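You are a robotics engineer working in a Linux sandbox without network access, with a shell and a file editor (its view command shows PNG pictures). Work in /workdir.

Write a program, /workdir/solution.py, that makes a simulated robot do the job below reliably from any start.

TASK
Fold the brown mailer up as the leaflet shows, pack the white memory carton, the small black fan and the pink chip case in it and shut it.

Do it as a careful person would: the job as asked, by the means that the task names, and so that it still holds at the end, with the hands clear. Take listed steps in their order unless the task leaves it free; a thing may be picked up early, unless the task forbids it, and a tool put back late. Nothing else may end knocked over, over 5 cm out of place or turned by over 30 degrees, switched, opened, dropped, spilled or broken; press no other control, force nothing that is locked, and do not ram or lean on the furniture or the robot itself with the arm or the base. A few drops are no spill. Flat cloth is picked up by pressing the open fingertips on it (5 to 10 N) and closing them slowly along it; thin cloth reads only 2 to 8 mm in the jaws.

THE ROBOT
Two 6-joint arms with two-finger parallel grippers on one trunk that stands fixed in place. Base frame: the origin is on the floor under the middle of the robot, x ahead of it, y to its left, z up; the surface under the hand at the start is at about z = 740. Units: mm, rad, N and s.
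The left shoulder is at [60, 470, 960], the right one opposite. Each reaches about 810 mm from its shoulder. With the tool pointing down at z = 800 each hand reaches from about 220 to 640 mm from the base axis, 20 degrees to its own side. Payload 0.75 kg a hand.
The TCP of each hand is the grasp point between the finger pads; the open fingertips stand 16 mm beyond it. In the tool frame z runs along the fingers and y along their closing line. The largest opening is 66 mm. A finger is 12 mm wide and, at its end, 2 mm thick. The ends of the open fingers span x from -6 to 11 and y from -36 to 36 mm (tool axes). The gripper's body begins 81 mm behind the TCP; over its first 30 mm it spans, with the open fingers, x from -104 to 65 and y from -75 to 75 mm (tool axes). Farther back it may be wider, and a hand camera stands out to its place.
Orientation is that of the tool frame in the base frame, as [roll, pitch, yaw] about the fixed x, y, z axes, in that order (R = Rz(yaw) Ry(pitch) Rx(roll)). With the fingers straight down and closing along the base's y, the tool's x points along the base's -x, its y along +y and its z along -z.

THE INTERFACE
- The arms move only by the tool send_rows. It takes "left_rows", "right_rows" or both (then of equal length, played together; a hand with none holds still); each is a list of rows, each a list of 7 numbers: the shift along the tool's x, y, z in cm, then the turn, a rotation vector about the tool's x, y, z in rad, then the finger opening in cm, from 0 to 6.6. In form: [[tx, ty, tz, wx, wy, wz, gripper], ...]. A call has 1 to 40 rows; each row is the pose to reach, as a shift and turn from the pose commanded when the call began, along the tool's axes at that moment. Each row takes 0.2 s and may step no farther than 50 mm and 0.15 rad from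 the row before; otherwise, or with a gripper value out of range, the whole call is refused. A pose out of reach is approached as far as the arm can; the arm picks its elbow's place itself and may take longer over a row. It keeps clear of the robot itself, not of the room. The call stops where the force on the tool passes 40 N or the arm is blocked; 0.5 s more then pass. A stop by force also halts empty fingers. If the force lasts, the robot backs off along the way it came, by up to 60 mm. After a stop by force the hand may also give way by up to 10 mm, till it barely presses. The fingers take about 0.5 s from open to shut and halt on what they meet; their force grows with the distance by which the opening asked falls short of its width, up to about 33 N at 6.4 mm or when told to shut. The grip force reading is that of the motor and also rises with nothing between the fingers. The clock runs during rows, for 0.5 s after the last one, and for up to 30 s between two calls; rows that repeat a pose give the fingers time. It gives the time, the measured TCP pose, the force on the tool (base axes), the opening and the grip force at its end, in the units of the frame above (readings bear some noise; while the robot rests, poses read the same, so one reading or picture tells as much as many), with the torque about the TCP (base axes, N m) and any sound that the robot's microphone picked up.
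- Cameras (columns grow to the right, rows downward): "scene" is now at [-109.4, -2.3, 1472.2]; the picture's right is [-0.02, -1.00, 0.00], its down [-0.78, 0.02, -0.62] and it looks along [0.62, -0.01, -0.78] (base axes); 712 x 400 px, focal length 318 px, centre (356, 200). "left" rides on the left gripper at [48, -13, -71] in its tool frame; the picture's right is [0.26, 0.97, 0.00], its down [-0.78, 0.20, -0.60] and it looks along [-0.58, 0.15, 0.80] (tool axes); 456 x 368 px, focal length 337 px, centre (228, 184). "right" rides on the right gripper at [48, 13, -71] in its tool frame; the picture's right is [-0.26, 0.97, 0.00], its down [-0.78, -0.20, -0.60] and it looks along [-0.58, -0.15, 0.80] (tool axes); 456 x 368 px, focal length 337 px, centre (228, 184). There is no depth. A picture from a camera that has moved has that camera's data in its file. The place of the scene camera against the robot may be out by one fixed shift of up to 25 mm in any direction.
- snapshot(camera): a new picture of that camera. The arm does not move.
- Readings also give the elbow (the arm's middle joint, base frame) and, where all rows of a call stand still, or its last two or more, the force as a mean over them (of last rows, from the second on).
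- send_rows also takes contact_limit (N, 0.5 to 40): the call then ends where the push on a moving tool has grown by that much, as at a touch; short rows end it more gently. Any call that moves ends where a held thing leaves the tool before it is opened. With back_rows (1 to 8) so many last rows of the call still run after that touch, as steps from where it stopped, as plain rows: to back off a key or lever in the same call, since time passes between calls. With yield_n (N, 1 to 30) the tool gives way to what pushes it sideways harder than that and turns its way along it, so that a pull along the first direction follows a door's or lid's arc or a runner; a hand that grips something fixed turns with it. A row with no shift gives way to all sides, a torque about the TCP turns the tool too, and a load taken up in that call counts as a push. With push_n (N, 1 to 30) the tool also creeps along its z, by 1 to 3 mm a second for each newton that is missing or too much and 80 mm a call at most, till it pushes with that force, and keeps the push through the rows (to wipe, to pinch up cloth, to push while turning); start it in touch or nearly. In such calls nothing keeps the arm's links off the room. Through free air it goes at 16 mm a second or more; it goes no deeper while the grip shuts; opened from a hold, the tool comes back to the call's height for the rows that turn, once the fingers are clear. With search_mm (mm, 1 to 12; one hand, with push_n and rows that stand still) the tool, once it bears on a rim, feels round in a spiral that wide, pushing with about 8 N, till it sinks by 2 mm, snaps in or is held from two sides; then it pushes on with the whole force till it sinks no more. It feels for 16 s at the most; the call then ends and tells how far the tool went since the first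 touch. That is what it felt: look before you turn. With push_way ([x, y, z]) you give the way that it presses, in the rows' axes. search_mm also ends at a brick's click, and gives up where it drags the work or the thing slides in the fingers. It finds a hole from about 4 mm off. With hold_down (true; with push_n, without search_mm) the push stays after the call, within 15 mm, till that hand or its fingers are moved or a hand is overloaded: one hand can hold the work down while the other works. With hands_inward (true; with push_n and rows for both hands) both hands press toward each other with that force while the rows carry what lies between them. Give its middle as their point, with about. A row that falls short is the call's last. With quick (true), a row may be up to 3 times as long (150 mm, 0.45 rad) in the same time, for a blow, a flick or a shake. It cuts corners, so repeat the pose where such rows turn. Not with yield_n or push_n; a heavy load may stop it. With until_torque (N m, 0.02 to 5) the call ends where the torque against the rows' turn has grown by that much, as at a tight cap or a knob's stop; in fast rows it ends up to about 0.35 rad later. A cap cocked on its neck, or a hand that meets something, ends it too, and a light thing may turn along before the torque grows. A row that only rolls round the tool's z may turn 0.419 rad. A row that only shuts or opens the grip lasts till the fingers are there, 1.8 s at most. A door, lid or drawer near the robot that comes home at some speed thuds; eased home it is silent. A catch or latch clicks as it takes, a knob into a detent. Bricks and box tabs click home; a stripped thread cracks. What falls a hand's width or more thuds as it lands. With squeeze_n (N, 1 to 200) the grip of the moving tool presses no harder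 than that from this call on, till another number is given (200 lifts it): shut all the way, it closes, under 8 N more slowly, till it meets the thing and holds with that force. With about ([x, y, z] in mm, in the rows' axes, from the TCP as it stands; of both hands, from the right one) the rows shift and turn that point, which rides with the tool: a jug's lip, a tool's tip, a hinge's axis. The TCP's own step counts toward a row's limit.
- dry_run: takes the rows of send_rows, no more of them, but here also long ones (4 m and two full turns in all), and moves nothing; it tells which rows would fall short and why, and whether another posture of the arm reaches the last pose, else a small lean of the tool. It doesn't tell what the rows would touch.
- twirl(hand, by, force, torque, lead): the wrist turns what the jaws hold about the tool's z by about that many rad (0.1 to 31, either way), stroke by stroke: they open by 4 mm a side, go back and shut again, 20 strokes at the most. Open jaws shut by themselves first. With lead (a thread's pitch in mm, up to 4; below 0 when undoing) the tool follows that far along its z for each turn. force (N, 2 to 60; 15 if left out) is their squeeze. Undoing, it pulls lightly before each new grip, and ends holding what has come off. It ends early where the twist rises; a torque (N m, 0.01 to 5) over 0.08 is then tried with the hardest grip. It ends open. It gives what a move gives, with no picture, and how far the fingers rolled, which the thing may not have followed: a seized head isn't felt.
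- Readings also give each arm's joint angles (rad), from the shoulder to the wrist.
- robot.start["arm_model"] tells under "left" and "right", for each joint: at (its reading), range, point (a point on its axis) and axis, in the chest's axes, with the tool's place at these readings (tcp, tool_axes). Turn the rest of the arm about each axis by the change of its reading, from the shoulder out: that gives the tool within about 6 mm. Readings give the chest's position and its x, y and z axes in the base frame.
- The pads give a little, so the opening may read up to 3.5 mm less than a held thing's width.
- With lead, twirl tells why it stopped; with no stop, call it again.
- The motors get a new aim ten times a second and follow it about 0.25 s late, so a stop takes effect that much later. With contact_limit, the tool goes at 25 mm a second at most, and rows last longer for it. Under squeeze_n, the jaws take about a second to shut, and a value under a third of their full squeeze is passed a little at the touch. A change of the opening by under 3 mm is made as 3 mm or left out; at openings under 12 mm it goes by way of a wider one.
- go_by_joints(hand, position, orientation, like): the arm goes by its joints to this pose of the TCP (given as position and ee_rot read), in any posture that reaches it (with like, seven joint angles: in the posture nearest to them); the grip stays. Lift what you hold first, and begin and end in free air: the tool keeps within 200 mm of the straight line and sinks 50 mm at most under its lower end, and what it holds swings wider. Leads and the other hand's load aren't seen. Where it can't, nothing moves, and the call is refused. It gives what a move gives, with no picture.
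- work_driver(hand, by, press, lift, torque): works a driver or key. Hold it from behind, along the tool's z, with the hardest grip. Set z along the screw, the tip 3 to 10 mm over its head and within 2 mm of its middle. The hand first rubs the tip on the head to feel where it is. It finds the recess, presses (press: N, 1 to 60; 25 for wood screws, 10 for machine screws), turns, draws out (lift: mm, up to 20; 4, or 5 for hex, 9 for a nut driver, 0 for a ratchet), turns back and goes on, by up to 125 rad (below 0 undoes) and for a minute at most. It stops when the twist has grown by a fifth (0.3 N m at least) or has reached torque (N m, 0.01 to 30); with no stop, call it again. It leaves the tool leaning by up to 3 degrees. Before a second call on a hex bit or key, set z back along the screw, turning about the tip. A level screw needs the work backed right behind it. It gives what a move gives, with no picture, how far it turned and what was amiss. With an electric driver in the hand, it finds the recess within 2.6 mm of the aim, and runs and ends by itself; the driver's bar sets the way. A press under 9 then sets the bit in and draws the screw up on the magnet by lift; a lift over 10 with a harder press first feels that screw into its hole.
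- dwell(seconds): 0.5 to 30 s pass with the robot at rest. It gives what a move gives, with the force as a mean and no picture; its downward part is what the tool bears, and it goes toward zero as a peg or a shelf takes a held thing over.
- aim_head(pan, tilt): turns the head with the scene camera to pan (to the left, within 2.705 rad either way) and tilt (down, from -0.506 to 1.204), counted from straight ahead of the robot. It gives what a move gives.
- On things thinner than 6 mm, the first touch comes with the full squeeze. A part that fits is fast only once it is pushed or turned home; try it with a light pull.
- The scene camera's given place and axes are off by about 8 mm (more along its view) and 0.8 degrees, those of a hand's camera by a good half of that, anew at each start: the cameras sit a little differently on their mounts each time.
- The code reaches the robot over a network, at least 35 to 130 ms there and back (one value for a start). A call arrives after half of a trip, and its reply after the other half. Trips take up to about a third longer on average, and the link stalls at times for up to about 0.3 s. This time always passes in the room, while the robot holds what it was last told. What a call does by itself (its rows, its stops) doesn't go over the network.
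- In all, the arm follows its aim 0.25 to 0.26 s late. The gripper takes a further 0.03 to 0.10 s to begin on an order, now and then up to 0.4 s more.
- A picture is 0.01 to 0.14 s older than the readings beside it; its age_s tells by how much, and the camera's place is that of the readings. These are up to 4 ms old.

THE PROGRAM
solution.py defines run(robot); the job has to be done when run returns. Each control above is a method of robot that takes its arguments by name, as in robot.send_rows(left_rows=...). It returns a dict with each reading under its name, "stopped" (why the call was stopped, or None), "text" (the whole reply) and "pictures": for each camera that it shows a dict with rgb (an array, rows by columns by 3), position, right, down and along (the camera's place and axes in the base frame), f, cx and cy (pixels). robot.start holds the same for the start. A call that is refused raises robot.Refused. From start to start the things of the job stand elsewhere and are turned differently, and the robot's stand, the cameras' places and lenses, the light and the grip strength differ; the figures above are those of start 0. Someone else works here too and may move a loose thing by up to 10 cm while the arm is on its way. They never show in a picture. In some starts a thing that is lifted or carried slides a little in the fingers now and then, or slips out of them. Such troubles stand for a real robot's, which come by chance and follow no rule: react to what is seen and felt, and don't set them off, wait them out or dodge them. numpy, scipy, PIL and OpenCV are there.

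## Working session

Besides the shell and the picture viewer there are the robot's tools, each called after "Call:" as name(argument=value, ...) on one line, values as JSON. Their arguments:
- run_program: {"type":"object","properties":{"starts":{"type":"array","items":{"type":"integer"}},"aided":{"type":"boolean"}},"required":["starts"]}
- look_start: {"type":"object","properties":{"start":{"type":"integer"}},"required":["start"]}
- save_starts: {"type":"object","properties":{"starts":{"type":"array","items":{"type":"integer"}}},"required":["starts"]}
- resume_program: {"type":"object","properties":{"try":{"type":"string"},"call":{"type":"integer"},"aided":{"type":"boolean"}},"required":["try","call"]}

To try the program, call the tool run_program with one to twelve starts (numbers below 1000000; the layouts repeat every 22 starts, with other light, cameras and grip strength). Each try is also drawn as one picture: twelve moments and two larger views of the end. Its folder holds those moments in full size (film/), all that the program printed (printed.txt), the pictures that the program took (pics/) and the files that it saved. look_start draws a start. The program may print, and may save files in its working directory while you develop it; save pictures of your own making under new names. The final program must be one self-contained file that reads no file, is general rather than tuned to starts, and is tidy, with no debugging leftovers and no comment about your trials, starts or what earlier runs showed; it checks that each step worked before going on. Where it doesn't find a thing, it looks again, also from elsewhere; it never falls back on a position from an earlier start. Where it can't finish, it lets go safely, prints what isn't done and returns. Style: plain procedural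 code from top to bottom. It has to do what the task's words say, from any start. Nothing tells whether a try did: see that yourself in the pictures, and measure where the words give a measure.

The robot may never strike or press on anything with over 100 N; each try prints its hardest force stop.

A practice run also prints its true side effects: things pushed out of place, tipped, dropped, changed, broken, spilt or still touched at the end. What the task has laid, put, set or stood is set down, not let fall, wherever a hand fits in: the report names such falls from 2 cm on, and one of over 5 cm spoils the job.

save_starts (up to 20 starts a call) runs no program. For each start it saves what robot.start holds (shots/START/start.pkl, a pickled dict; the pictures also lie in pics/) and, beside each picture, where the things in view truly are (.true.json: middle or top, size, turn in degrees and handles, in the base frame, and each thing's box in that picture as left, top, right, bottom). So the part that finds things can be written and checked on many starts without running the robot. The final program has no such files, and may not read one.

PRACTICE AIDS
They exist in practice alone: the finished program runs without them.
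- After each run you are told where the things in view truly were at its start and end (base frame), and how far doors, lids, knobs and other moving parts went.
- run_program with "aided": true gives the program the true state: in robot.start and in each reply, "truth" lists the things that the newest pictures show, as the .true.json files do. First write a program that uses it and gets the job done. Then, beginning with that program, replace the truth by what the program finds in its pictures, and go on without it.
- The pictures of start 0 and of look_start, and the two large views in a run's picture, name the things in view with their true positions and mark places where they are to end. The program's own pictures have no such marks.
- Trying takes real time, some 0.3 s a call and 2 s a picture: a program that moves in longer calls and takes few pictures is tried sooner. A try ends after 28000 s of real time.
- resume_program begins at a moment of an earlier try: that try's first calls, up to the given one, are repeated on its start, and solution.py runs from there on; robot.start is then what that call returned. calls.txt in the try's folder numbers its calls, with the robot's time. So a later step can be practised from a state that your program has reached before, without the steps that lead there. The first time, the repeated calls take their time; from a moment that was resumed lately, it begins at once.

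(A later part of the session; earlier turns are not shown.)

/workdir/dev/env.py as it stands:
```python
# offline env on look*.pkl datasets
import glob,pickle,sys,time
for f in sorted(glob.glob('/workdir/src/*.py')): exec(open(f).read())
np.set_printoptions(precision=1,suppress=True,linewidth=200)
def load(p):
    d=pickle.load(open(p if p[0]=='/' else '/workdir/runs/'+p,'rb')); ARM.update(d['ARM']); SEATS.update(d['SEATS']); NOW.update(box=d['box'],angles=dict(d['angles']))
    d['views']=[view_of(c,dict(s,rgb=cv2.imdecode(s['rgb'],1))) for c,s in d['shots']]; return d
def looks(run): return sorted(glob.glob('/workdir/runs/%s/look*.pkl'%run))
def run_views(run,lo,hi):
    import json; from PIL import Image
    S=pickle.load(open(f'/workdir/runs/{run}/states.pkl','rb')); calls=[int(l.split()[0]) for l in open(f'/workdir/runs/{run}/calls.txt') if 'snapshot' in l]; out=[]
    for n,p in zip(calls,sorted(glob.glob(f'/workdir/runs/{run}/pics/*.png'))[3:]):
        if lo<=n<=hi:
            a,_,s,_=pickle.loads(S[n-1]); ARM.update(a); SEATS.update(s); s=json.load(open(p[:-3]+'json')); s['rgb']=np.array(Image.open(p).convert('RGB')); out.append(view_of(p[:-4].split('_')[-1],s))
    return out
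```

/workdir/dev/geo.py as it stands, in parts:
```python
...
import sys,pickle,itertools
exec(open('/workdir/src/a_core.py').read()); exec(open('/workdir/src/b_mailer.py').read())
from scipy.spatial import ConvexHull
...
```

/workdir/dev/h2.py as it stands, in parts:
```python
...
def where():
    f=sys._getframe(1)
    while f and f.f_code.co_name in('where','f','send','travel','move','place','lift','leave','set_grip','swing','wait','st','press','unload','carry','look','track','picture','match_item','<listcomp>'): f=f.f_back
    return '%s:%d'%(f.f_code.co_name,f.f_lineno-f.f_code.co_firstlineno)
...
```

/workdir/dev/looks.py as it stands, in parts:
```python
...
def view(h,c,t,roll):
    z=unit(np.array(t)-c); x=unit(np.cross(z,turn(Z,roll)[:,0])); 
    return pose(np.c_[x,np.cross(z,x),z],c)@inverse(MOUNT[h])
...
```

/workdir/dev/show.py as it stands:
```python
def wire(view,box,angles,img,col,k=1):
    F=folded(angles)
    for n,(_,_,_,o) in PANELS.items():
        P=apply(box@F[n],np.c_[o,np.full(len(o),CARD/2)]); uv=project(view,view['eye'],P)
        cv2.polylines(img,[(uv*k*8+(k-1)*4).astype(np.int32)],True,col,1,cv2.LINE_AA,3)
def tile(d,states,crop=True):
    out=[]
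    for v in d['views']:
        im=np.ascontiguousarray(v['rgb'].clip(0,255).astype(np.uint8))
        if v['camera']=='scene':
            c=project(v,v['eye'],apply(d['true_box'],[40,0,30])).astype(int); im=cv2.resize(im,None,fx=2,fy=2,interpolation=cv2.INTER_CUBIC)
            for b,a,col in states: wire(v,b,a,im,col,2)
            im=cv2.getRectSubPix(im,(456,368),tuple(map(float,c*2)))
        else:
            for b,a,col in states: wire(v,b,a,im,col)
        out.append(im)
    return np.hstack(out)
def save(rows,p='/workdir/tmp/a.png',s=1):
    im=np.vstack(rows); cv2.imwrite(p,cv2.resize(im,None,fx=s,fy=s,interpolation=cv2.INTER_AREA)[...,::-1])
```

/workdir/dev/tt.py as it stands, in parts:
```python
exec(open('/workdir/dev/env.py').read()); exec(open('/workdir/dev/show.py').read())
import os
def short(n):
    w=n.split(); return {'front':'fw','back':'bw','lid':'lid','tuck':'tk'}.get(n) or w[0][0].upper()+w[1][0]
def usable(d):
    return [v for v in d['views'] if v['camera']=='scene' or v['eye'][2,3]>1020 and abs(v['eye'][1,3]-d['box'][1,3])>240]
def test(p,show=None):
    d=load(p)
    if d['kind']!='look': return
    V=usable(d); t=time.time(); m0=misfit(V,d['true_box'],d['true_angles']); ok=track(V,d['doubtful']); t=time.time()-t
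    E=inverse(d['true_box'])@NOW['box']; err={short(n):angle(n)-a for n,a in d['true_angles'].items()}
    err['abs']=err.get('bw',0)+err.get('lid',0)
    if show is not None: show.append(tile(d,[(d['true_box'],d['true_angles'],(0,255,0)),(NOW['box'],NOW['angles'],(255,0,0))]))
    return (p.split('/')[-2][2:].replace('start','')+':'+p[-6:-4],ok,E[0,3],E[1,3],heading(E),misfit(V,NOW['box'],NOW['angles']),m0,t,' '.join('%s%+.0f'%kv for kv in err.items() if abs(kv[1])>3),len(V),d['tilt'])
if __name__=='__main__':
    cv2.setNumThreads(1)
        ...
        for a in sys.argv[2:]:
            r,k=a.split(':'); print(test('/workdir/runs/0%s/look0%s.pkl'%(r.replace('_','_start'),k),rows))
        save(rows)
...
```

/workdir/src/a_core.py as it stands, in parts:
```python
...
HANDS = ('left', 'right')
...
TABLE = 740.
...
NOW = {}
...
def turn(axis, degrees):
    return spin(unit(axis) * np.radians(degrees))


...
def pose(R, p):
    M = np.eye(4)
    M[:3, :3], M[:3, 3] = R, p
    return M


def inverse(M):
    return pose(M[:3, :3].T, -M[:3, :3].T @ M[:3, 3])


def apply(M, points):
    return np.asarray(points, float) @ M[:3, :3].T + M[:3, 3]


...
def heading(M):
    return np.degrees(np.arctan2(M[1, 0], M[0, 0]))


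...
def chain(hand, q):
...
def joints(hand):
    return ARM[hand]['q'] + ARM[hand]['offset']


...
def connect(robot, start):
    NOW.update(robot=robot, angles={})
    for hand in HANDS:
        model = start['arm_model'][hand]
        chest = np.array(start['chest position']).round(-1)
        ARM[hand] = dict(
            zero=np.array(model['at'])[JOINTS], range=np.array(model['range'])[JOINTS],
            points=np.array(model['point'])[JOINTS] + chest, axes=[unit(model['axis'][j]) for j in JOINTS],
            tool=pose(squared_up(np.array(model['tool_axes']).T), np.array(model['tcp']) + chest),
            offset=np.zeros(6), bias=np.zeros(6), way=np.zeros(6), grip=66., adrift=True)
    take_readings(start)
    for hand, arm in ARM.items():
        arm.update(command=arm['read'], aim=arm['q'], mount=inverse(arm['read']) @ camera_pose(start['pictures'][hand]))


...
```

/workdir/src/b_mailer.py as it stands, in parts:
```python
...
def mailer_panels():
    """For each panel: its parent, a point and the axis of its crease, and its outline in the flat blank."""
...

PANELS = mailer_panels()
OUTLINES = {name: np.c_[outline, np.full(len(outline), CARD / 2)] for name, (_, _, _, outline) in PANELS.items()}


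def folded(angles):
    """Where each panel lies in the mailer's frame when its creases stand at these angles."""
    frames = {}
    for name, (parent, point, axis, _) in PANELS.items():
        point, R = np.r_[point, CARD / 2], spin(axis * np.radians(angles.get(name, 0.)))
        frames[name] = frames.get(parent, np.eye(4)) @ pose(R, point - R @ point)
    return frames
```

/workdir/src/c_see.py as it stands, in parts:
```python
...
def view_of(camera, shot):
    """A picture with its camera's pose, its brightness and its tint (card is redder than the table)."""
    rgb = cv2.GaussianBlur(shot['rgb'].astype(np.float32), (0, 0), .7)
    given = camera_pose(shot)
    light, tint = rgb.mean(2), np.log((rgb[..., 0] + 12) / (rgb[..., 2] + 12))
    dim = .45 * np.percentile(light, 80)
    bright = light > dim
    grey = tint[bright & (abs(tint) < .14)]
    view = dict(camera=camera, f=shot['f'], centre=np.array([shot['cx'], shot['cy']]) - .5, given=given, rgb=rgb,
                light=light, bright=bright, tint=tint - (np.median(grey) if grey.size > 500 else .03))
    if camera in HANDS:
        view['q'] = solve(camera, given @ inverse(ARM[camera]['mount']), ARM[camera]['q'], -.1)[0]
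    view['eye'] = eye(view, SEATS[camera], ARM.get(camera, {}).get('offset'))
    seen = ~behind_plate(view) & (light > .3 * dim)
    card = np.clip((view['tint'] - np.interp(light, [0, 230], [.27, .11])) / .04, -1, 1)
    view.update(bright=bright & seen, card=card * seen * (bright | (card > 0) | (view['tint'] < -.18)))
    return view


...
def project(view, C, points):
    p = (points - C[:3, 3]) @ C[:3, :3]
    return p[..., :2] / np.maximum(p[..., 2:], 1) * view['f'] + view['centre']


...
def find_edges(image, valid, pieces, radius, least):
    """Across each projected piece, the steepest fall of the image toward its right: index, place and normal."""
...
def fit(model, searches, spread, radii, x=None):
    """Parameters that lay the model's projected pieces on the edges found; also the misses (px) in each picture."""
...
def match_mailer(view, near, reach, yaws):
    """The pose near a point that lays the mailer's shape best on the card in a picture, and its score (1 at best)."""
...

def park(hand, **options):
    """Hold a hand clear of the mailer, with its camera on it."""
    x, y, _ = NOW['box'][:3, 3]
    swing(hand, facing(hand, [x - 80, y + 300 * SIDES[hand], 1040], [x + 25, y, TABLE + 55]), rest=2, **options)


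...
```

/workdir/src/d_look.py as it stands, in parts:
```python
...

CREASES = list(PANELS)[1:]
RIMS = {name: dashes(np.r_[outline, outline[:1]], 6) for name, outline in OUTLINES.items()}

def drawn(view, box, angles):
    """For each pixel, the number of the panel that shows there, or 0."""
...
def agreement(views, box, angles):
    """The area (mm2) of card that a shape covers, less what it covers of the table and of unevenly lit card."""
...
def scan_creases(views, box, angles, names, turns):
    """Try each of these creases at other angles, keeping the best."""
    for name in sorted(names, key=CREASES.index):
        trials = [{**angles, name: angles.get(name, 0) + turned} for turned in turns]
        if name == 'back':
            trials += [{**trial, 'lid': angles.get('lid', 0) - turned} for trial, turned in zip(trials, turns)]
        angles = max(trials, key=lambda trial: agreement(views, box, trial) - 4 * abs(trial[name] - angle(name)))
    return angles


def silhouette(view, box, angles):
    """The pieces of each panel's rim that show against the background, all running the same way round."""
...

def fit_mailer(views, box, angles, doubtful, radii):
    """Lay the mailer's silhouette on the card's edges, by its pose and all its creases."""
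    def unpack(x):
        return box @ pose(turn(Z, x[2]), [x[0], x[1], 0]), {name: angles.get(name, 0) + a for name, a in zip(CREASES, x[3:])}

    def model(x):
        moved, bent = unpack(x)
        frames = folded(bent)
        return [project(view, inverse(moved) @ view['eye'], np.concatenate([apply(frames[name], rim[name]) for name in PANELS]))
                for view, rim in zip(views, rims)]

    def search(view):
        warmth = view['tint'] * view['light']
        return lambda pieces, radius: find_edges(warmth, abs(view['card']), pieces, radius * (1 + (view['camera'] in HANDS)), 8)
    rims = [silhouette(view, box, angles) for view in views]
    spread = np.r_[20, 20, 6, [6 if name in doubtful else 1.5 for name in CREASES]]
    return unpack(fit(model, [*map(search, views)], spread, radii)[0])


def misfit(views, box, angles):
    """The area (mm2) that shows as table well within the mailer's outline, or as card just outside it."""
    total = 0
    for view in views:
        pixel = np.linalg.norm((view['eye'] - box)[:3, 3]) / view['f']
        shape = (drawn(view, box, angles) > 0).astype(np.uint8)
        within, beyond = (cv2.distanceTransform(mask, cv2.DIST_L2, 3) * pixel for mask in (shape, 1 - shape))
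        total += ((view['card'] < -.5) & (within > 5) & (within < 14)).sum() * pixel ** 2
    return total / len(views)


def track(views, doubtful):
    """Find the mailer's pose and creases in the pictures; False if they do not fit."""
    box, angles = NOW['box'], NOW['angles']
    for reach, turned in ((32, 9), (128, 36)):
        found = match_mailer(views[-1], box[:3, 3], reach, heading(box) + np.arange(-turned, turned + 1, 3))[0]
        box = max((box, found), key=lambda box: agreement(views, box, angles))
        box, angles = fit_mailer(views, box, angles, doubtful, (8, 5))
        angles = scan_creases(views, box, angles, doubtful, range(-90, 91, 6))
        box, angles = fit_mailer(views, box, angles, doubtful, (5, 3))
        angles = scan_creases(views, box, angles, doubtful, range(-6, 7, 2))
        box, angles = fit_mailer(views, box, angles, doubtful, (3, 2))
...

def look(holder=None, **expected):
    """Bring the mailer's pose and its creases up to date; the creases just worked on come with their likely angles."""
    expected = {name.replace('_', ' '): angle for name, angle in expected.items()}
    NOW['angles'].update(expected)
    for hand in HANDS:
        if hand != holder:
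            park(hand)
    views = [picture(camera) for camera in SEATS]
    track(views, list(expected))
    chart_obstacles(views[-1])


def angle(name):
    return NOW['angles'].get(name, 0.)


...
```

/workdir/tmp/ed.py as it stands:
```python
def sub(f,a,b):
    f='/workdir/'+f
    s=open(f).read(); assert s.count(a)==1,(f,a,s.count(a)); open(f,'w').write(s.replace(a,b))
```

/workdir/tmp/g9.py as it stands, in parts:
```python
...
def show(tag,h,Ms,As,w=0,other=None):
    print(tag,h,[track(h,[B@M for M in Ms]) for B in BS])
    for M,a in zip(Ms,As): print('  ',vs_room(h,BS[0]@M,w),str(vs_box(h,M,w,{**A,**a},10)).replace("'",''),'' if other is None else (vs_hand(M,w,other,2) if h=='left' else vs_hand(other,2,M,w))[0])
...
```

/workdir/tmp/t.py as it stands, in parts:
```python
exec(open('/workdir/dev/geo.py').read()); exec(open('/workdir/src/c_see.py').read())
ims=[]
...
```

```bash
cd /workdir; export OMP_NUM_THREADS=1 OPENBLAS_NUM_THREADS=1; time python3 dev/tt.py 068_start0 068_start12 068_start6 068_start3 | cut -c1-90;  python3 dev/tt.py show 68_14:16 68_14:17 68_14:12 >/dev/null
```

```text
8_0:11 True 0.9 0.8 -0.1 m0/4 0.9s Rf-3 v2 t0
8_0:13 False 1.5 2.6 0.3 m742/613 2.2s bw-3 v2 t0
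8_0:14 False 0.2 -2.0 0.0 m584/538 1.7s Lb-6 Lf-10 v2 t0
8_0:15 False -3.3 3.7 0.0 m1796/671 1.6s  v2 t0
8_0:16 True 2.2 -1.2 0.2 m0/0 1.4s  v3 t0
8_0:27 True -1.8 -1.8 1.0 m17/22 0.8s  v3 t0
8_0:28 True 2.1 -2.0 0.6 m103/77 0.9s tk-6 v2 t0
8_0:30 True 1.3 -1.4 -0.6 m55/40 0.8s Rw-4 v2 t0
8_0:31 True 0.2 -1.7 0.3 m47/39 0.7s tk-4 v2 t0
8_0:32 True 0.9 -2.6 0.4 m8/23 1.0s  v2 t0
8_0:33 True 0.4 -2.3 0.1 m5/0 1.3s tk+6 v3 t0
8_12:03 False -0.5 -5.0 -1.0 m721/516 2.0s  v2 t0
8_12:09 True 0.5 -1.0 -0.3 m60/32 0.8s lid-3 v3 t0
8_12:10 True -0.2 -0.5 0.1 m128/151 0.8s Lb-4 v2 t0
8_12:11 True 0.6 -0.7 -0.8 m201/259 0.9s Rf-4 v2 t0
8_12:12 True 1.2 -0.3 0.0 m265/481 1.6s Ri+3 v2 t0
8_12:13 False -1.4 1.9 -0.2 m634/520 2.2s bw-3 v2 t0
8_12:14 False -0.8 -2.1 -0.0 m583/597 1.7s Lb-4 Lf-15 v2 t0
8_12:15 False -0.3 3.0 -0.0 m1130/550 1.6s  v2 t0
8_12:16 True 0.4 -1.5 -0.4 m2/56 1.4s lid-3 v3 t0
8_12:28 True 0.5 -1.5 1.0 m15/7 0.8s tk-4 v2 t0
8_12:33 True -0.4 -3.0 -0.5 m5/0 1.2s tk+6 v3 t0
8_6:09 True -0.9 0.4 0.5 m14/42 1.0s lid+3 v2 t0
8_6:11 True -0.8 1.1 0.1 m12/12 0.8s lid-3 v3 t0
8_6:12 True -0.4 2.6 0.6 m1/60 0.7s  v2 t0
8_6:13 True -1.0 1.4 0.6 m1/69 0.8s Rf-5 Rw+3 Rb-4 v2 t0
8_6:14 False 1.6 3.1 0.7 m1115/569 1.6s bw+6 abs+6 v2 t0
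8_6:15 False 3.1 4.4 -0.3 m1131/395 2.2s  v2 t0
8_6:16 False -0.9 -2.1 0.0 m464/442 1.6s Lf-14 Lb-6 v2 t0
8_6:17 False -0.1 2.0 0.0 m911/400 1.6s  v2 t0
8_6:30 True 1.1 -1.2 0.8 m27/22 0.8s tk-3 v2 t0
8_6:32 True 0.3 1.9 0.4 m0/45 0.8s Rw-3 v2 t0
8_3:02 True -0.4 -0.8 0.3 m0/0 0.8s Rf+3 v3 t0
8_3:05 True -0.4 -0.8 0.5 m48/48 1.0s Lw-4 v2 t0
8_3:06 True 0.8 -0.2 0.4 m117/5 1.0s Lw-4 tk+35 v2 t0
8_3:07 True 3.0 -1.7 -1.5 m25/477 1.2s Rf-7 lid-3 v2 t4
8_3:08 True 1.4 8.0 -1.1 m166/213 1.1s bw-9 Lw+5 lid+9 v2 t3
8_3:09 True 1.7 -0.5 -1.2 m32/310 1.1s lid-4 v2 t2
8_3:10 False 70.2 44.2 -7.0 m2371/847 2.1s bw+58 Lw+10 lid-54 abs+3 v2 t8
8_3:11 False 10.0 56.0 -1.0 m4828/11 3.6s fw-11 bw+11 Rb-34 Lb-34 Lw-7 lid-13 tk-6 v3 t0
8_3:16 False -7.6 -0.6 -1.0 m1879/288 1.6s Ro+42 Rt-34 v2 t0
90 mean [  1.1   0.9  -0.1 246.5 130.    1.1] sd [  7.5   7.7   0.9 647.2 202.2   0.5] max
real	0m55.262s
user	1m46.206s
sys	0m0.847s
```

View /workdir/tmp/a.png

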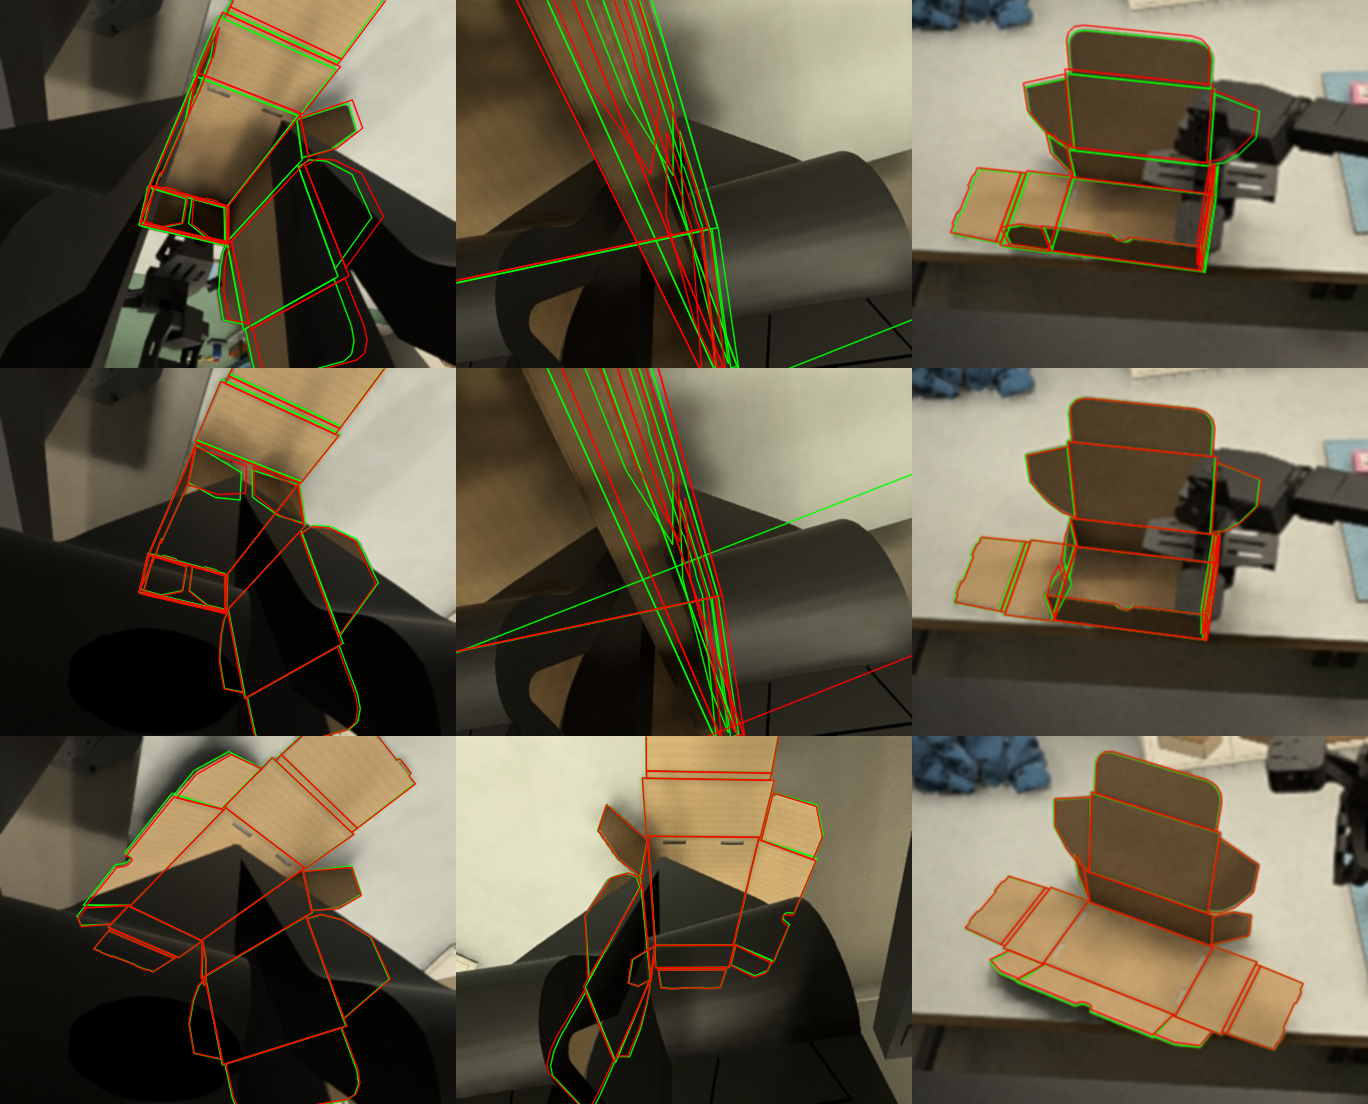

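```bash
cd /workdir; python3 - <<'E'
exec(open('/workdir/tmp/ed.py').read())
sub('src/c_see.py',"""    view.update(bright=bright & seen, card=card * seen * (bright | (card > 0) | (view['tint'] < -.18)))
    return view
""","""    table = (bright | (view['tint'] < -.18)) & (~near_arms(view) | (light > 1.65 * dim))
    view.update(bright=bright & seen, card=card * seen * (table | (card > 0)))
    return view


def near_arms(view):
    \"\"\"The pixels that may show an arm, other than the one that carries the camera.\"\"\"
    mask = np.zeros(view['light'].shape, np.uint8)
    for hand in set(HANDS) - {view['camera']}:
        M, points, _ = chain(hand, joints(hand))
        balls = [(point, 55) for point in np.linspace(points[2], apply(M, [0, 0, -200]), 10)]
        balls += [(apply(M, [x, 0, z]), radius) for x, z, radius in ((0, -170, 60), (0, -100, 90), (-78, -120, 50), (0, -35, 45))]
        for point, radius in balls:
            depth = apply(inverse(view['eye']), point)[2]
            if depth > 100:
                cv2.circle(mask, project(view, view['eye'], point).astype(int).tolist(), int(radius * view['f'] / depth), 1, -1)
    return mask > 0
""")
sub('src/c_see.py',"[x + 25, y, TABLE + 55]), rest=2, **options)","[x + 25, y, TABLE + 55]), grip=66, rest=2)")
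sub('src/c_see.py',"def park(hand, **options):","def park(hand):")
sub('src/d_look.py',"""        total += ((view['card'] < -.5) & (within > 5) & (within < 14)).sum() * pixel ** 2""",
"""        wrong = np.where(view['card'] < -.5, within, np.where(view['card'] > .9, beyond, 0))
        total += (abs(wrong - 9) < 4).sum() * pixel ** 2""")
sub('src/d_look.py',"< 300:","< 600:")
E
export OMP_NUM_THREADS=1 OPENBLAS_NUM_THREADS=1; time python3 dev/tt.py 068_start0 068_start12 068_start6 068_start14 067_start19 067_start9 | cut -c1-90
```

```text
8_0:10 False -3.2 -1.7 0.3 m1436/681 1.6s  v2 t0
8_0:11 True 1.0 0.8 -0.1 m571/626 0.9s Rf-3 v2 t0
8_0:12 False -2.2 0.4 0.3 m1181/608 1.6s bw-4 abs-4 v2 t0
8_0:13 True 1.6 -1.6 0.8 m182/175 1.1s fw-4 v2 t0
8_0:14 True 2.1 -2.9 0.9 m183/135 0.8s Lb-5 v2 t0
8_0:15 True 1.6 -1.9 0.6 m413/455 0.7s  v2 t0
8_0:16 True 2.2 -1.2 0.2 m223/213 1.4s  v3 t0
8_0:27 True -1.8 -1.8 1.0 m220/172 0.8s  v3 t0
8_0:28 True 2.1 -2.0 0.6 m73/77 0.8s tk-6 v2 t0
8_0:30 True 1.3 -1.4 -0.6 m51/22 0.8s Rw-4 v2 t0
8_0:31 True 0.1 -1.7 0.3 m376/361 0.7s tk-4 v2 t0
8_0:32 True 0.9 -2.5 0.4 m185/151 1.0s  v2 t0
8_0:33 True 0.4 -2.3 0.1 m15/11 1.2s tk+6 v3 t0
8_12:09 True 0.5 -1.0 -0.3 m427/410 0.8s lid-3 v3 t0
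8_12:10 True 0.1 -0.5 0.1 m411/426 0.7s Lb-3 v2 t0
8_12:11 True 0.8 -0.7 -0.9 m469/507 0.8s Rf-4 v2 t0
8_12:13 True 1.5 -1.6 0.8 m53/82 1.0s fw-4 v2 t0
8_12:16 True 0.4 -1.5 -0.4 m95/179 1.3s lid-3 v3 t0
8_12:28 True 0.5 -1.5 1.0 m470/466 0.8s tk-4 v2 t0
8_12:33 True -0.4 -3.0 -0.5 m5/0 1.2s tk+6 v3 t0
8_6:09 True -0.9 0.4 0.5 m109/160 0.9s lid+4 v2 t0
8_6:11 True -0.8 1.1 0.1 m11/11 0.8s lid-3 v3 t0
8_6:12 True -0.3 2.6 0.5 m1/59 0.7s  v2 t0
8_6:13 True -1.0 1.4 0.6 m1/69 0.8s Rf-5 Rw+3 Rb-4 v2 t0
8_6:15 True 0.5 -0.7 0.7 m15/11 1.0s fw-3 v2 t0
8_6:16 True 0.7 -1.9 0.9 m29/59 0.8s Lf-4 Lb-5 v2 t0
8_6:30 True 1.1 -1.2 0.8 m22/22 0.8s tk-3 v2 t0
8_6:32 True 0.3 1.9 0.4 m0/45 0.8s Rw-3 v2 t0
8_14:01 False -0.0 0.0 0.0 m414/414 1.7s  v3 t0
8_14:02 True -0.2 -0.2 0.2 m177/181 0.8s fw+4 v3 t0
8_14:05 True -0.2 -0.8 0.4 m199/208 0.8s fw+3 v3 t0
8_14:07 False 5.5 3.2 -1.2 m1343/687 1.9s  v2 t0
8_14:08 False 4.9 1.2 0.0 m2214/664 2.2s bw+6 lid-5 v2 t0
8_14:09 False -1.9 -0.3 0.8 m450/500 2.0s  v2 t0
8_14:10 False 17.8 2.8 -0.0 m7357/474 2.0s lid+3 abs+3 v2 t0
8_14:11 True 0.3 -0.1 0.1 m452/305 1.7s fw+3 Lb-3 v3 t0
8_14:12 False 2.9 0.9 -2.2 m2348/401 1.6s bw+7 abs+5 v3 t0
8_14:15 False -1.2 2.0 0.8 m904/794 1.6s  v2 t0
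8_14:16 False 1.6 4.1 -0.2 m1946/1103 2.1s  v2 t0
8_14:17 False 0.2 -2.0 -0.0 m1010/1052 1.5s Lf-12 Lb-6 v2 t0
8_14:18 False 0.7 3.1 -0.0 m1781/970 1.5s  v2 t0
8_14:35 True -0.2 0.6 -0.0 m375/366 0.8s Rw-3 v2 t0
8_14:36 True -0.6 0.2 -0.6 m14/53 0.7s tk-5 v2 t0
8_14:37 True 0.5 -0.9 0.3 m43/5 1.0s tk-3 v2 t0
8_14:38 True -0.2 -1.4 0.1 m0/0 1.3s tk+7 v3 t0
7_19:04 True 2.5 0.1 -0.5 m308/339 1.0s  v2 t0
7_19:08 False 71.9 2.4 -0.1 m6927/4261 1.9s bw+73 lid-77 abs-4 v2 t7
7_19:09 False 28.6 -1.9 -3.0 m8244/394 3.5s bw+26 lid-54 Rb-35 Lb-35 tk+14 abs-28 v3 t0
7_9:02 True 0.5 0.2 0.7 m0/42 0.8s Rw+3 v3 t0
7_9:05 True -0.6 1.3 0.6 m76/259 1.1s bw+4 lid-4 v2 t0
7_9:07 True -0.2 0.7 0.5 m16/60 1.0s bw-3 lid+5 Rw+5 v2 t0
7_9:08 True -0.5 0.6 0.6 m115/206 0.9s tk-3 v2 t0
119 mean [  1.4  -0.2   0.1 467.6 269.7   1.1] sd [   7.3    1.3    0.6 1213.2  434.7    0
real	1m7.855s
user	2m11.722s
sys	0m1.233s
```

```bash
cd /workdir; cat > tmp/v3.py <<'E'
exec(open('/workdir/dev/tt.py').read().split("if __name__")[0])
rows=[]
for a in sys.argv[1:]:
    r,k=a.split(':'); d=load('/workdir/runs/0%s/look0%s.pkl'%(r.replace('_','_start'),k))
    for v in d['views']:
        m=near_arms(v); v['rgb']=np.dstack([np.maximum(v['card'],0)*255,np.maximum(-v['card'],0)*160,m*120.])
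    rows.append(tile(d,[(d['true_box'],d['true_angles'],(255,255,255))]))
save(rows)
E
python3 tmp/v3.py 68_14:16 68_14:10 68_0:10
```

```text
(no output)
```

View /workdir/tmp/a.png

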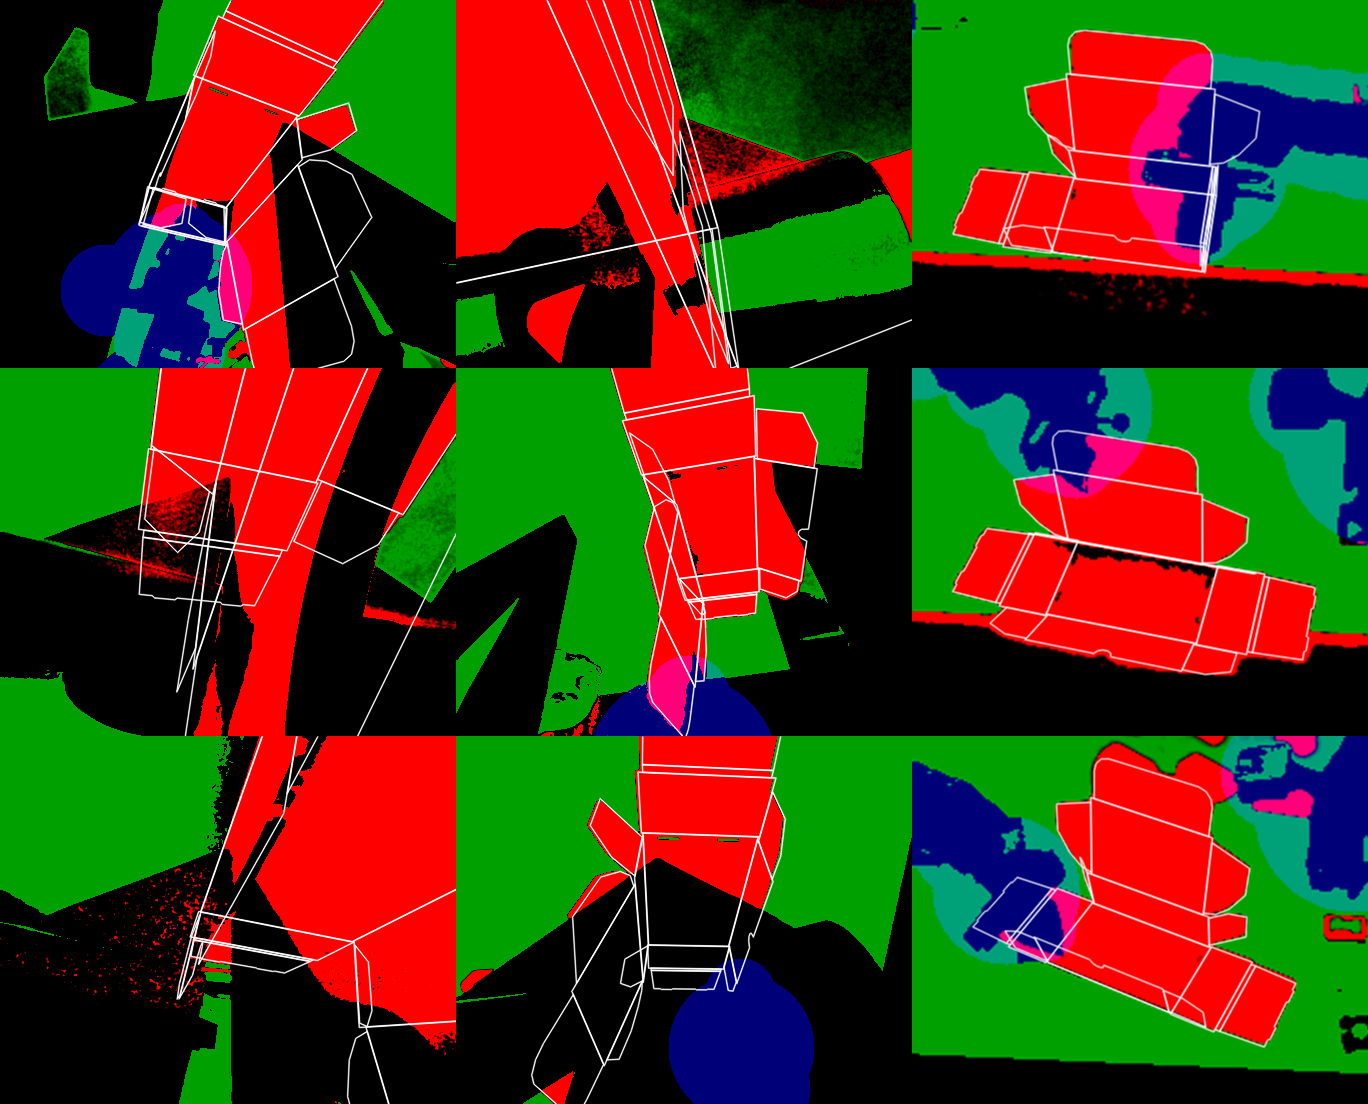

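```bash
cd /workdir; cat > tmp/v4.py <<'E'
exec(open('/workdir/dev/tt.py').read().split("if __name__")[0])
def fit_mailer(views,box,angles,*a,_f=fit_mailer):
    def p(t,b,an):
        E=inverse(d['true_box'])@b; print(t,E[:2,3],round(heading(E),1),' '.join('%s%+.0f'%(short(n),an.get(n,0)-v) for n,v in d['true_angles'].items() if abs(an.get(n,0)-v)>1.5),round(agreement(views,b,an)),[sum(map(len,silhouette(v,b,an).values())) for v in views])
    p('in ',box,angles); r=_f(views,box,angles,*a); p('out',*r); return r
for a in sys.argv[1:]:
    r,k=a.split(':'); d=load('/workdir/runs/0%s/look0%s.pkl'%(r.replace('_','_start'),k)); V=usable(d); print(a,agreement(V,d['true_box'],d['true_angles'])); track(V,d['doubtful'])
E
python3 tmp/v4.py 68_14:16 68_14:10
```

```text
68_14:16 95912.99198222457
in  [1.9 0.1] -0.2 bw-3 93131 [192, 215]
out [-0.4 -1.1] -0.4  96848 [190, 217]
in  [-0.4 -1.1] -0.4  96848 [190, 217]
out [-0.2 -1.2] -0.3 fw-3 96742 [184, 215]
in  [-0.2 -1.2] -0.3  96835 [187, 215]
out [-0.  -1.2] -0.2 fw-3 96592 [185, 216]
in  [-0.  -1.2] -0.2 fw-3 96592 [185, 216]
out [ 0.1 -1.2] -0.2 fw-3 96646 [186, 213]
in  [ 0.1 -1.2] -0.2 fw-3 96646 [186, 213]
out [ 0.2 -1.2] -0.1 fw-4 96428 [185, 214]
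in  [ 0.2 -1.2] -0.1 fw-2 bw+2 lid-2 96698 [187, 210]
out [ 0.4 -1.3] -0.1 fw-4 Lw-2 96278 [181, 212]
68_14:10 115299.62031154674
in  [-2.  -0.3] 0.0 lid+3 tk+3 108313 [195, 239]
out [0.3 0.7] 0.0 fw+3 tk+2 115018 [195, 240]
in  [0.3 0.7] 0.0 fw+3 tk+2 115018 [195, 240]
out [0.1 0.7] 0.1 fw+4 114974 [195, 241]
in  [0.1 0.7] 0.1 fw+4 114974 [195, 241]
out [0.1 0.7] 0.1 fw+4 lid+2 114817 [195, 242]
in  [0.1 0.7] 0.1 fw+4 lid+2 114817 [195, 242]
out [0.  0.6] 0.1 fw+4 lid+2 114917 [195, 242]
in  [0.  0.6] 0.1 fw+4 lid+2 114917 [195, 242]
out [0.1 0.6] 0.1 fw+4 lid+2 114826 [195, 242]
in  [0.1 0.6] 0.1 fw+4 lid+2 114826 [195, 242]
out [0.1 0.7] 0.1 fw+4 lid+2 114824 [195, 242]
```

```bash
cd /workdir; python3 - <<'E'
s=open('/workdir/src/d_look.py').read()
a=s.index('def fit_mailer'); b=s.index('def look(')
s=s[:a]+'''def fit_mailer(views, box, angles, doubtful, radii):
    """Lay the mailer's silhouette on the card's edges, by its pose and all its creases."""
    def unpack(x):
        return box @ pose(turn(Z, x[2]), [x[0], x[1], 0]), dict(zip(CREASES, likely + x[3:]))

    def model(x):
        moved, bent = unpack(x)
        frames = folded(bent)
        return [project(view, inverse(moved) @ view['eye'], np.concatenate([apply(frames[name], rim[name]) for name in PANELS]))
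                for view, rim in zip(views, rims)]

    def search(view):
        warmth = view['tint'] * view['light']
        return lambda pieces, radius: find_edges(warmth, abs(view['card']), pieces, radius * (1 + (view['camera'] in HANDS)), 8)
    rims = [silhouette(view, box, angles) for view in views]
    likely = np.array([angles[name] if name in doubtful else angle(name) for name in CREASES])
    spread = np.r_[20, 20, 6, [6 if name in doubtful else 1.2 for name in CREASES]]
    start = np.r_[0, 0, 0, [angles[name] for name in CREASES] - likely]
    return unpack(fit(model, [*map(search, views)], spread, radii, start)[0])


def bare_table(view, box, angles):
    """The area (mm2) that shows as table in a band just within the mailer's outline."""
    pixel = np.linalg.norm((view['eye'] - box)[:3, 3]) / view['f']
    within = cv2.distanceTransform((drawn(view, box, angles) > 0).astype(np.uint8), cv2.DIST_L2, 3) * pixel
    return ((view['card'] < -.5) & (abs(within - 10) < 5)).sum() * pixel ** 2


def track(views, doubtful):
    """Find the mailer's pose and creases in the pictures; False if they do not fit."""
    box, angles = NOW['box'], NOW['angles']
    for reach, turned in ((128, 36), (24, 6)):
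        found = match_mailer(views[-1], box[:3, 3], reach, heading(box) + np.arange(-turned, turned + 1, 3))[0]
        box = max((box, found), key=lambda box: agreement(views, box, angles))
    box, angles = fit_mailer(views, box, angles, doubtful, (8, 5))
    for turns, radii in ((range(-90, 91, 6), (5, 3)), (range(-6, 7, 2), (3, 2))):
        box, angles = fit_mailer(views, box, scan_creases(views, box, angles, doubtful, turns), doubtful, radii)
    NOW.update(box=box, angles=angles)
    return np.mean([bare_table(view, box, angles) for view in views]) < 600


'''+s[b:]
s=s.replace("angles.get(name, 0) + turned","angles[name] + turned").replace("angles.get('lid', 0) - turned","angles['lid'] - turned")
s=s.replace("    return NOW['angles'].get(name, 0.)","    return NOW['angles'][name]")
open('/workdir/src/d_look.py','w').write(s)
exec(open('/workdir/tmp/ed.py').read())
sub('src/a_core.py',"NOW.update(robot=robot, angles={})","NOW.update(robot=robot, angles=dict.fromkeys(CREASES, 0.))")
sub('src/d_look.py',"CREASES = list(PANELS)[1:]\n","")
sub('src/b_mailer.py',"PANELS = mailer_panels()\n","PANELS = mailer_panels()\nCREASES = list(PANELS)[1:]\n")
sub('dev/env.py',"angles=dict(d['angles']))","angles={**dict.fromkeys(CREASES,0.),**d['angles']})")
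sub('dev/tt.py',"def usable(d):","def misfit(V,b,a): return np.mean([bare_table(v,b,a) for v in V])\ndef usable(d):")
E
export OMP_NUM_THREADS=1 OPENBLAS_NUM_THREADS=1; time python3 dev/tt.py 068_start0 068_start12 068_start6 068_start14 068_start3 067_start19  | awk '$2=="False" || $3*$3+$4*$4>7 || $5*$5>1 || /[+-]([5-9]|[1-9][0-9]) /' | cut -c1-110
cat > tmp/v5.py <<'E'
exec(open('/workdir/dev/env.py').read()); exec(open('/workdir/dev/show.py').read())
rows=[]
for run in ('068_start14','068_start0','068_start12','068_start6'):
    r=[];seen=set()
    for p in looks(run):
        d=pickle.load(open(p,'rb'))
        if d['kind']=='item' and d['shots'][0][0]=='right' and d['name'] not in seen:
            seen.add(d['name']); r.append(cv2.imdecode(d['shots'][0][1]['rgb'],1))
    rows.append(np.hstack(r))
save(rows)
E
python3 tmp/v5.py
```

```text
8_0:14 True 2.2 -3.1 0.9 m8/1 0.8s Lb-5 v2 t0
8_0:28 True 1.6 -1.9 0.9 m55/77 0.9s tk-5 v2 t0
8_0:33 True 0.4 -2.3 0.1 m5/0 1.3s tk+6 v3 t0
8_12:33 True -0.4 -2.9 -0.6 m5/0 1.3s tk+6 v3 t0
8_6:11 True -0.6 1.1 0.0 m6/12 0.8s lid-5 v3 t0
8_6:12 True -0.1 2.7 0.4 m2/61 0.7s  v2 t0
8_6:13 True -1.2 1.1 0.6 m1/69 0.9s Rf-6 v2 t0
8_6:15 True 0.3 -0.6 0.6 m9/9 1.1s fw-5 v2 t0
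8_14:36 True -0.6 0.1 -0.6 m18/53 0.7s tk-5 v2 t0
8_14:38 True -0.3 -1.5 0.1 m0/0 1.2s tk+7 v3 t0
8_3:05 True -0.4 -0.9 0.5 m0/0 1.0s Lw-5 v2 t0
8_3:06 True 0.6 -0.2 0.3 m75/0 1.0s Lw-4 lid-3 tk+35 v2 t0
8_3:07 True 3.1 -1.6 -1.6 m54/414 1.1s Ro-3 Rf-7 lid-3 tk-4 v2 t4
8_3:08 False 2.3 12.1 -1.4 m944/157 1.1s bw-20 Lw+5 lid+20 v2 t3
8_3:09 True 2.1 -0.7 -1.4 m5/250 1.0s lid-4 v2 t2
8_3:10 False 48.9 21.9 -14.2 m1529/881 1.0s Lw+10 lid+10 abs+8 v2 t8
8_3:11 True 0.1 -0.5 0.4 m44/11 1.7s fw-11 Rb+4 Lw-6 lid+3 tk-4 v3 t0
8_3:12 True -0.0 -0.6 -0.5 m557/0 0.8s fw+4 bw+9 abs+9 v3 t0
8_3:16 False 0.2 0.7 -0.4 m623/5 0.8s Ro+20 Rt-34 v2 t0
7_19:08 False 46.7 2.1 -5.1 m1659/1600 1.0s bw+48 lid-61 abs-13 v2 t7
7_19:09 False 2.9 0.4 -0.2 m1007/0 1.7s bw+35 lid-53 Rb-34 Lb-13 tk+16 abs-17 v3 t0
real	1m6.986s
user	2m10.004s
sys	0m1.114s
```

View /workdir/tmp/a.png

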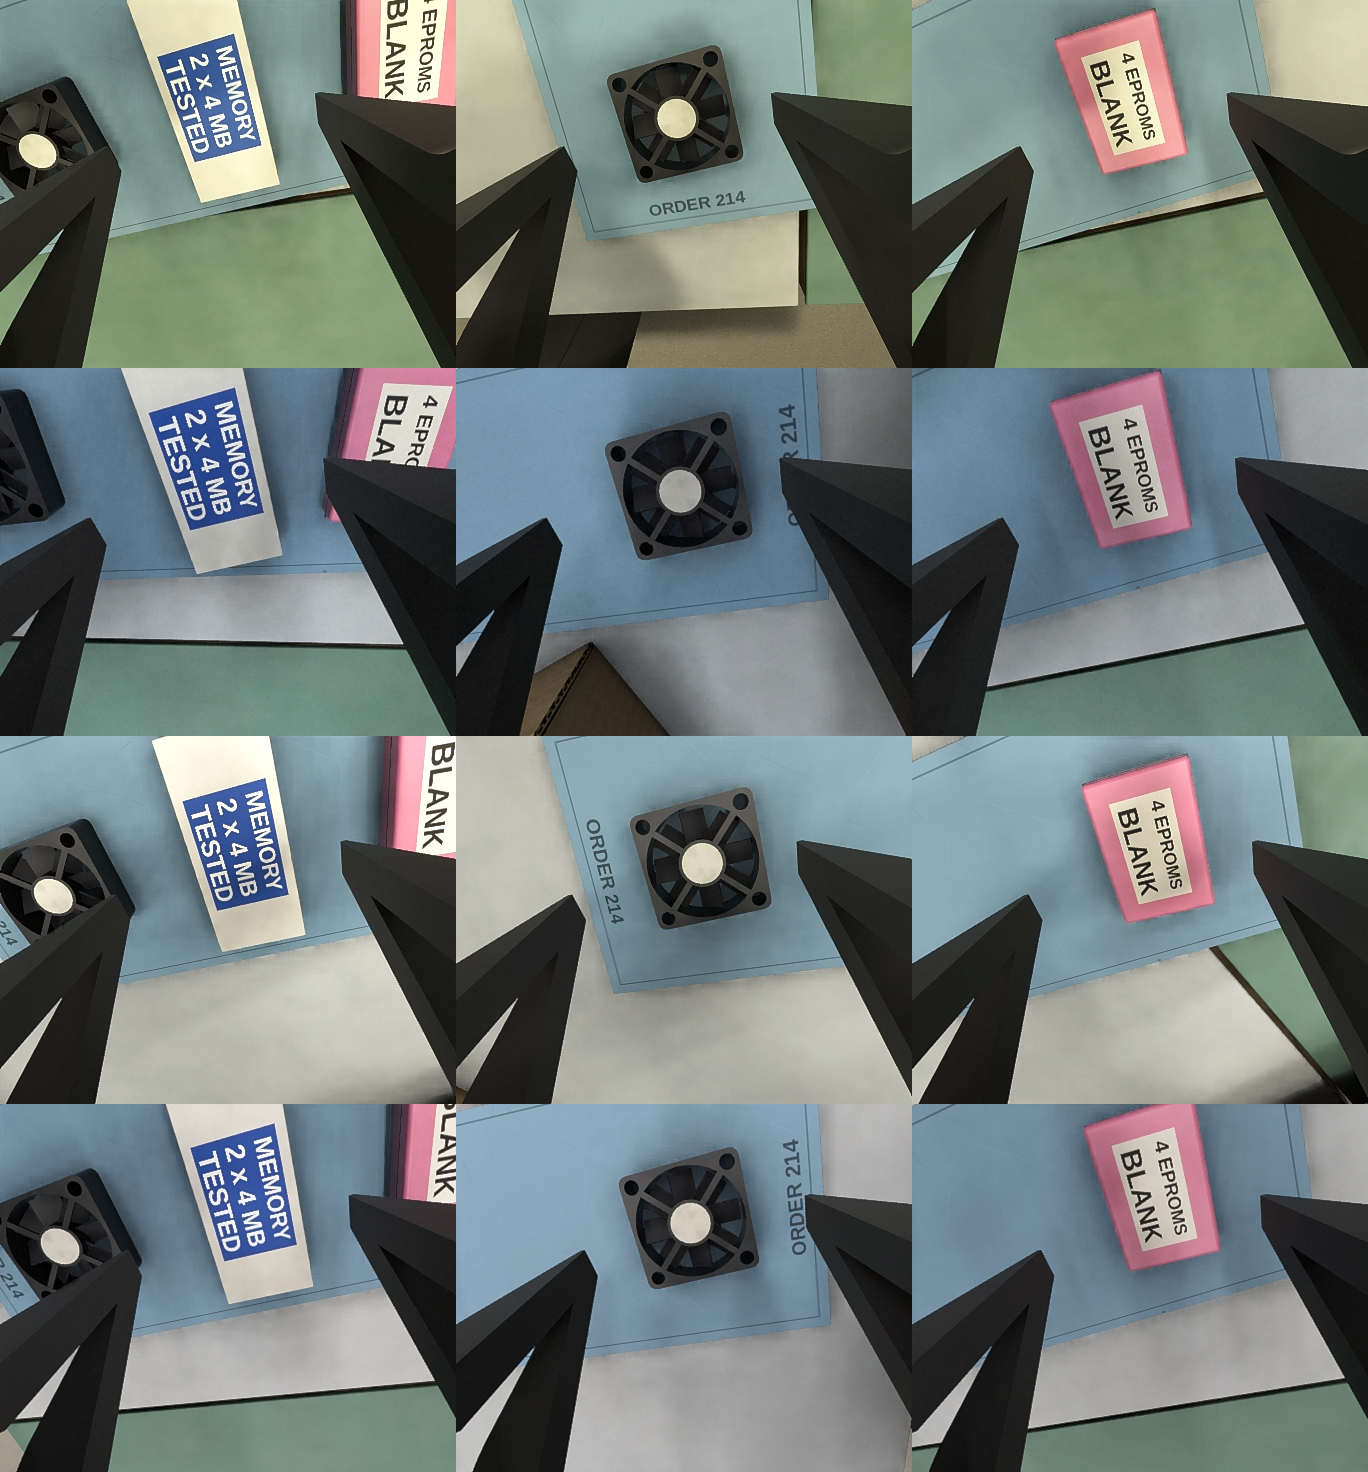

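```bash
cd /workdir; cat > tmp/v5.py <<'E'
exec(open('/workdir/dev/env.py').read()); exec(open('/workdir/dev/show.py').read())
rows=[]
for run in ('068_start0','068_start12'):
    r=[];seen=set()
    for p in looks(run):
        d=pickle.load(open(p,'rb'))
        if d['kind']=='item' and d['shots'][0][0]=='right' and d['name'] not in seen:
            seen.add(d['name']); d=load(p); v=d['views'][0]; t=[t for k,t in d['things'].items() if d['name'] in k][0]
            T=d['G']@pose(turn(Z,t['yaw']),[*t['centre'][:2],t['foot_top_z'][1]])
            y,x=np.mgrid[-160:160,-220:220]/4.; uv=project(v,v['eye'],apply(T,np.dstack([x,y,0*x])))
            im=cv2.remap(v['rgb'],uv.astype(np.float32),None,1).astype(np.uint8); print(d['name'],t['foot_top_z'],im[160,220],im[160+70,220],im[160,220+108],im[160+130,220],im[120:200,150:290].mean((0,1)))
            im[::40,::4]=(255,255,0); im[::4,20::40]=(255,255,0); r.append(im)
    rows.append(np.hstack(r))
save(rows)
E
python3 tmp/v5.py
```

```text
memory carton [748.0, 765.0] [200 204 211] [155 159 157] [186 186 181] [ 89 115 135] [ 96.5 116.3 164.3]
fan [748.0, 764.0] [163 164 157] [29 30 32] [ 74  97 114] [111 142 164] [69.8 70.9 70.6]
chip case [748.0, 764.0] [178 176 167] [189 120 144] [161 100 121] [ 98 127 148] [143.4 142.3 135.5]
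memory carton [748.0, 765.0] [ 49  80 149] [115 132 168] [ 69  83 122] [112 138 148] [104.9 123.4 165.1]
fan [748.0, 764.0] [222 214 191] [39 39 40] [40 42 40] [102 126 136] [90.  88.4 81.8]
chip case [748.0, 764.0] [208 199 176] [222 132 149] [199 163 155] [121 147 158] [186.  163.8 150.4]
```

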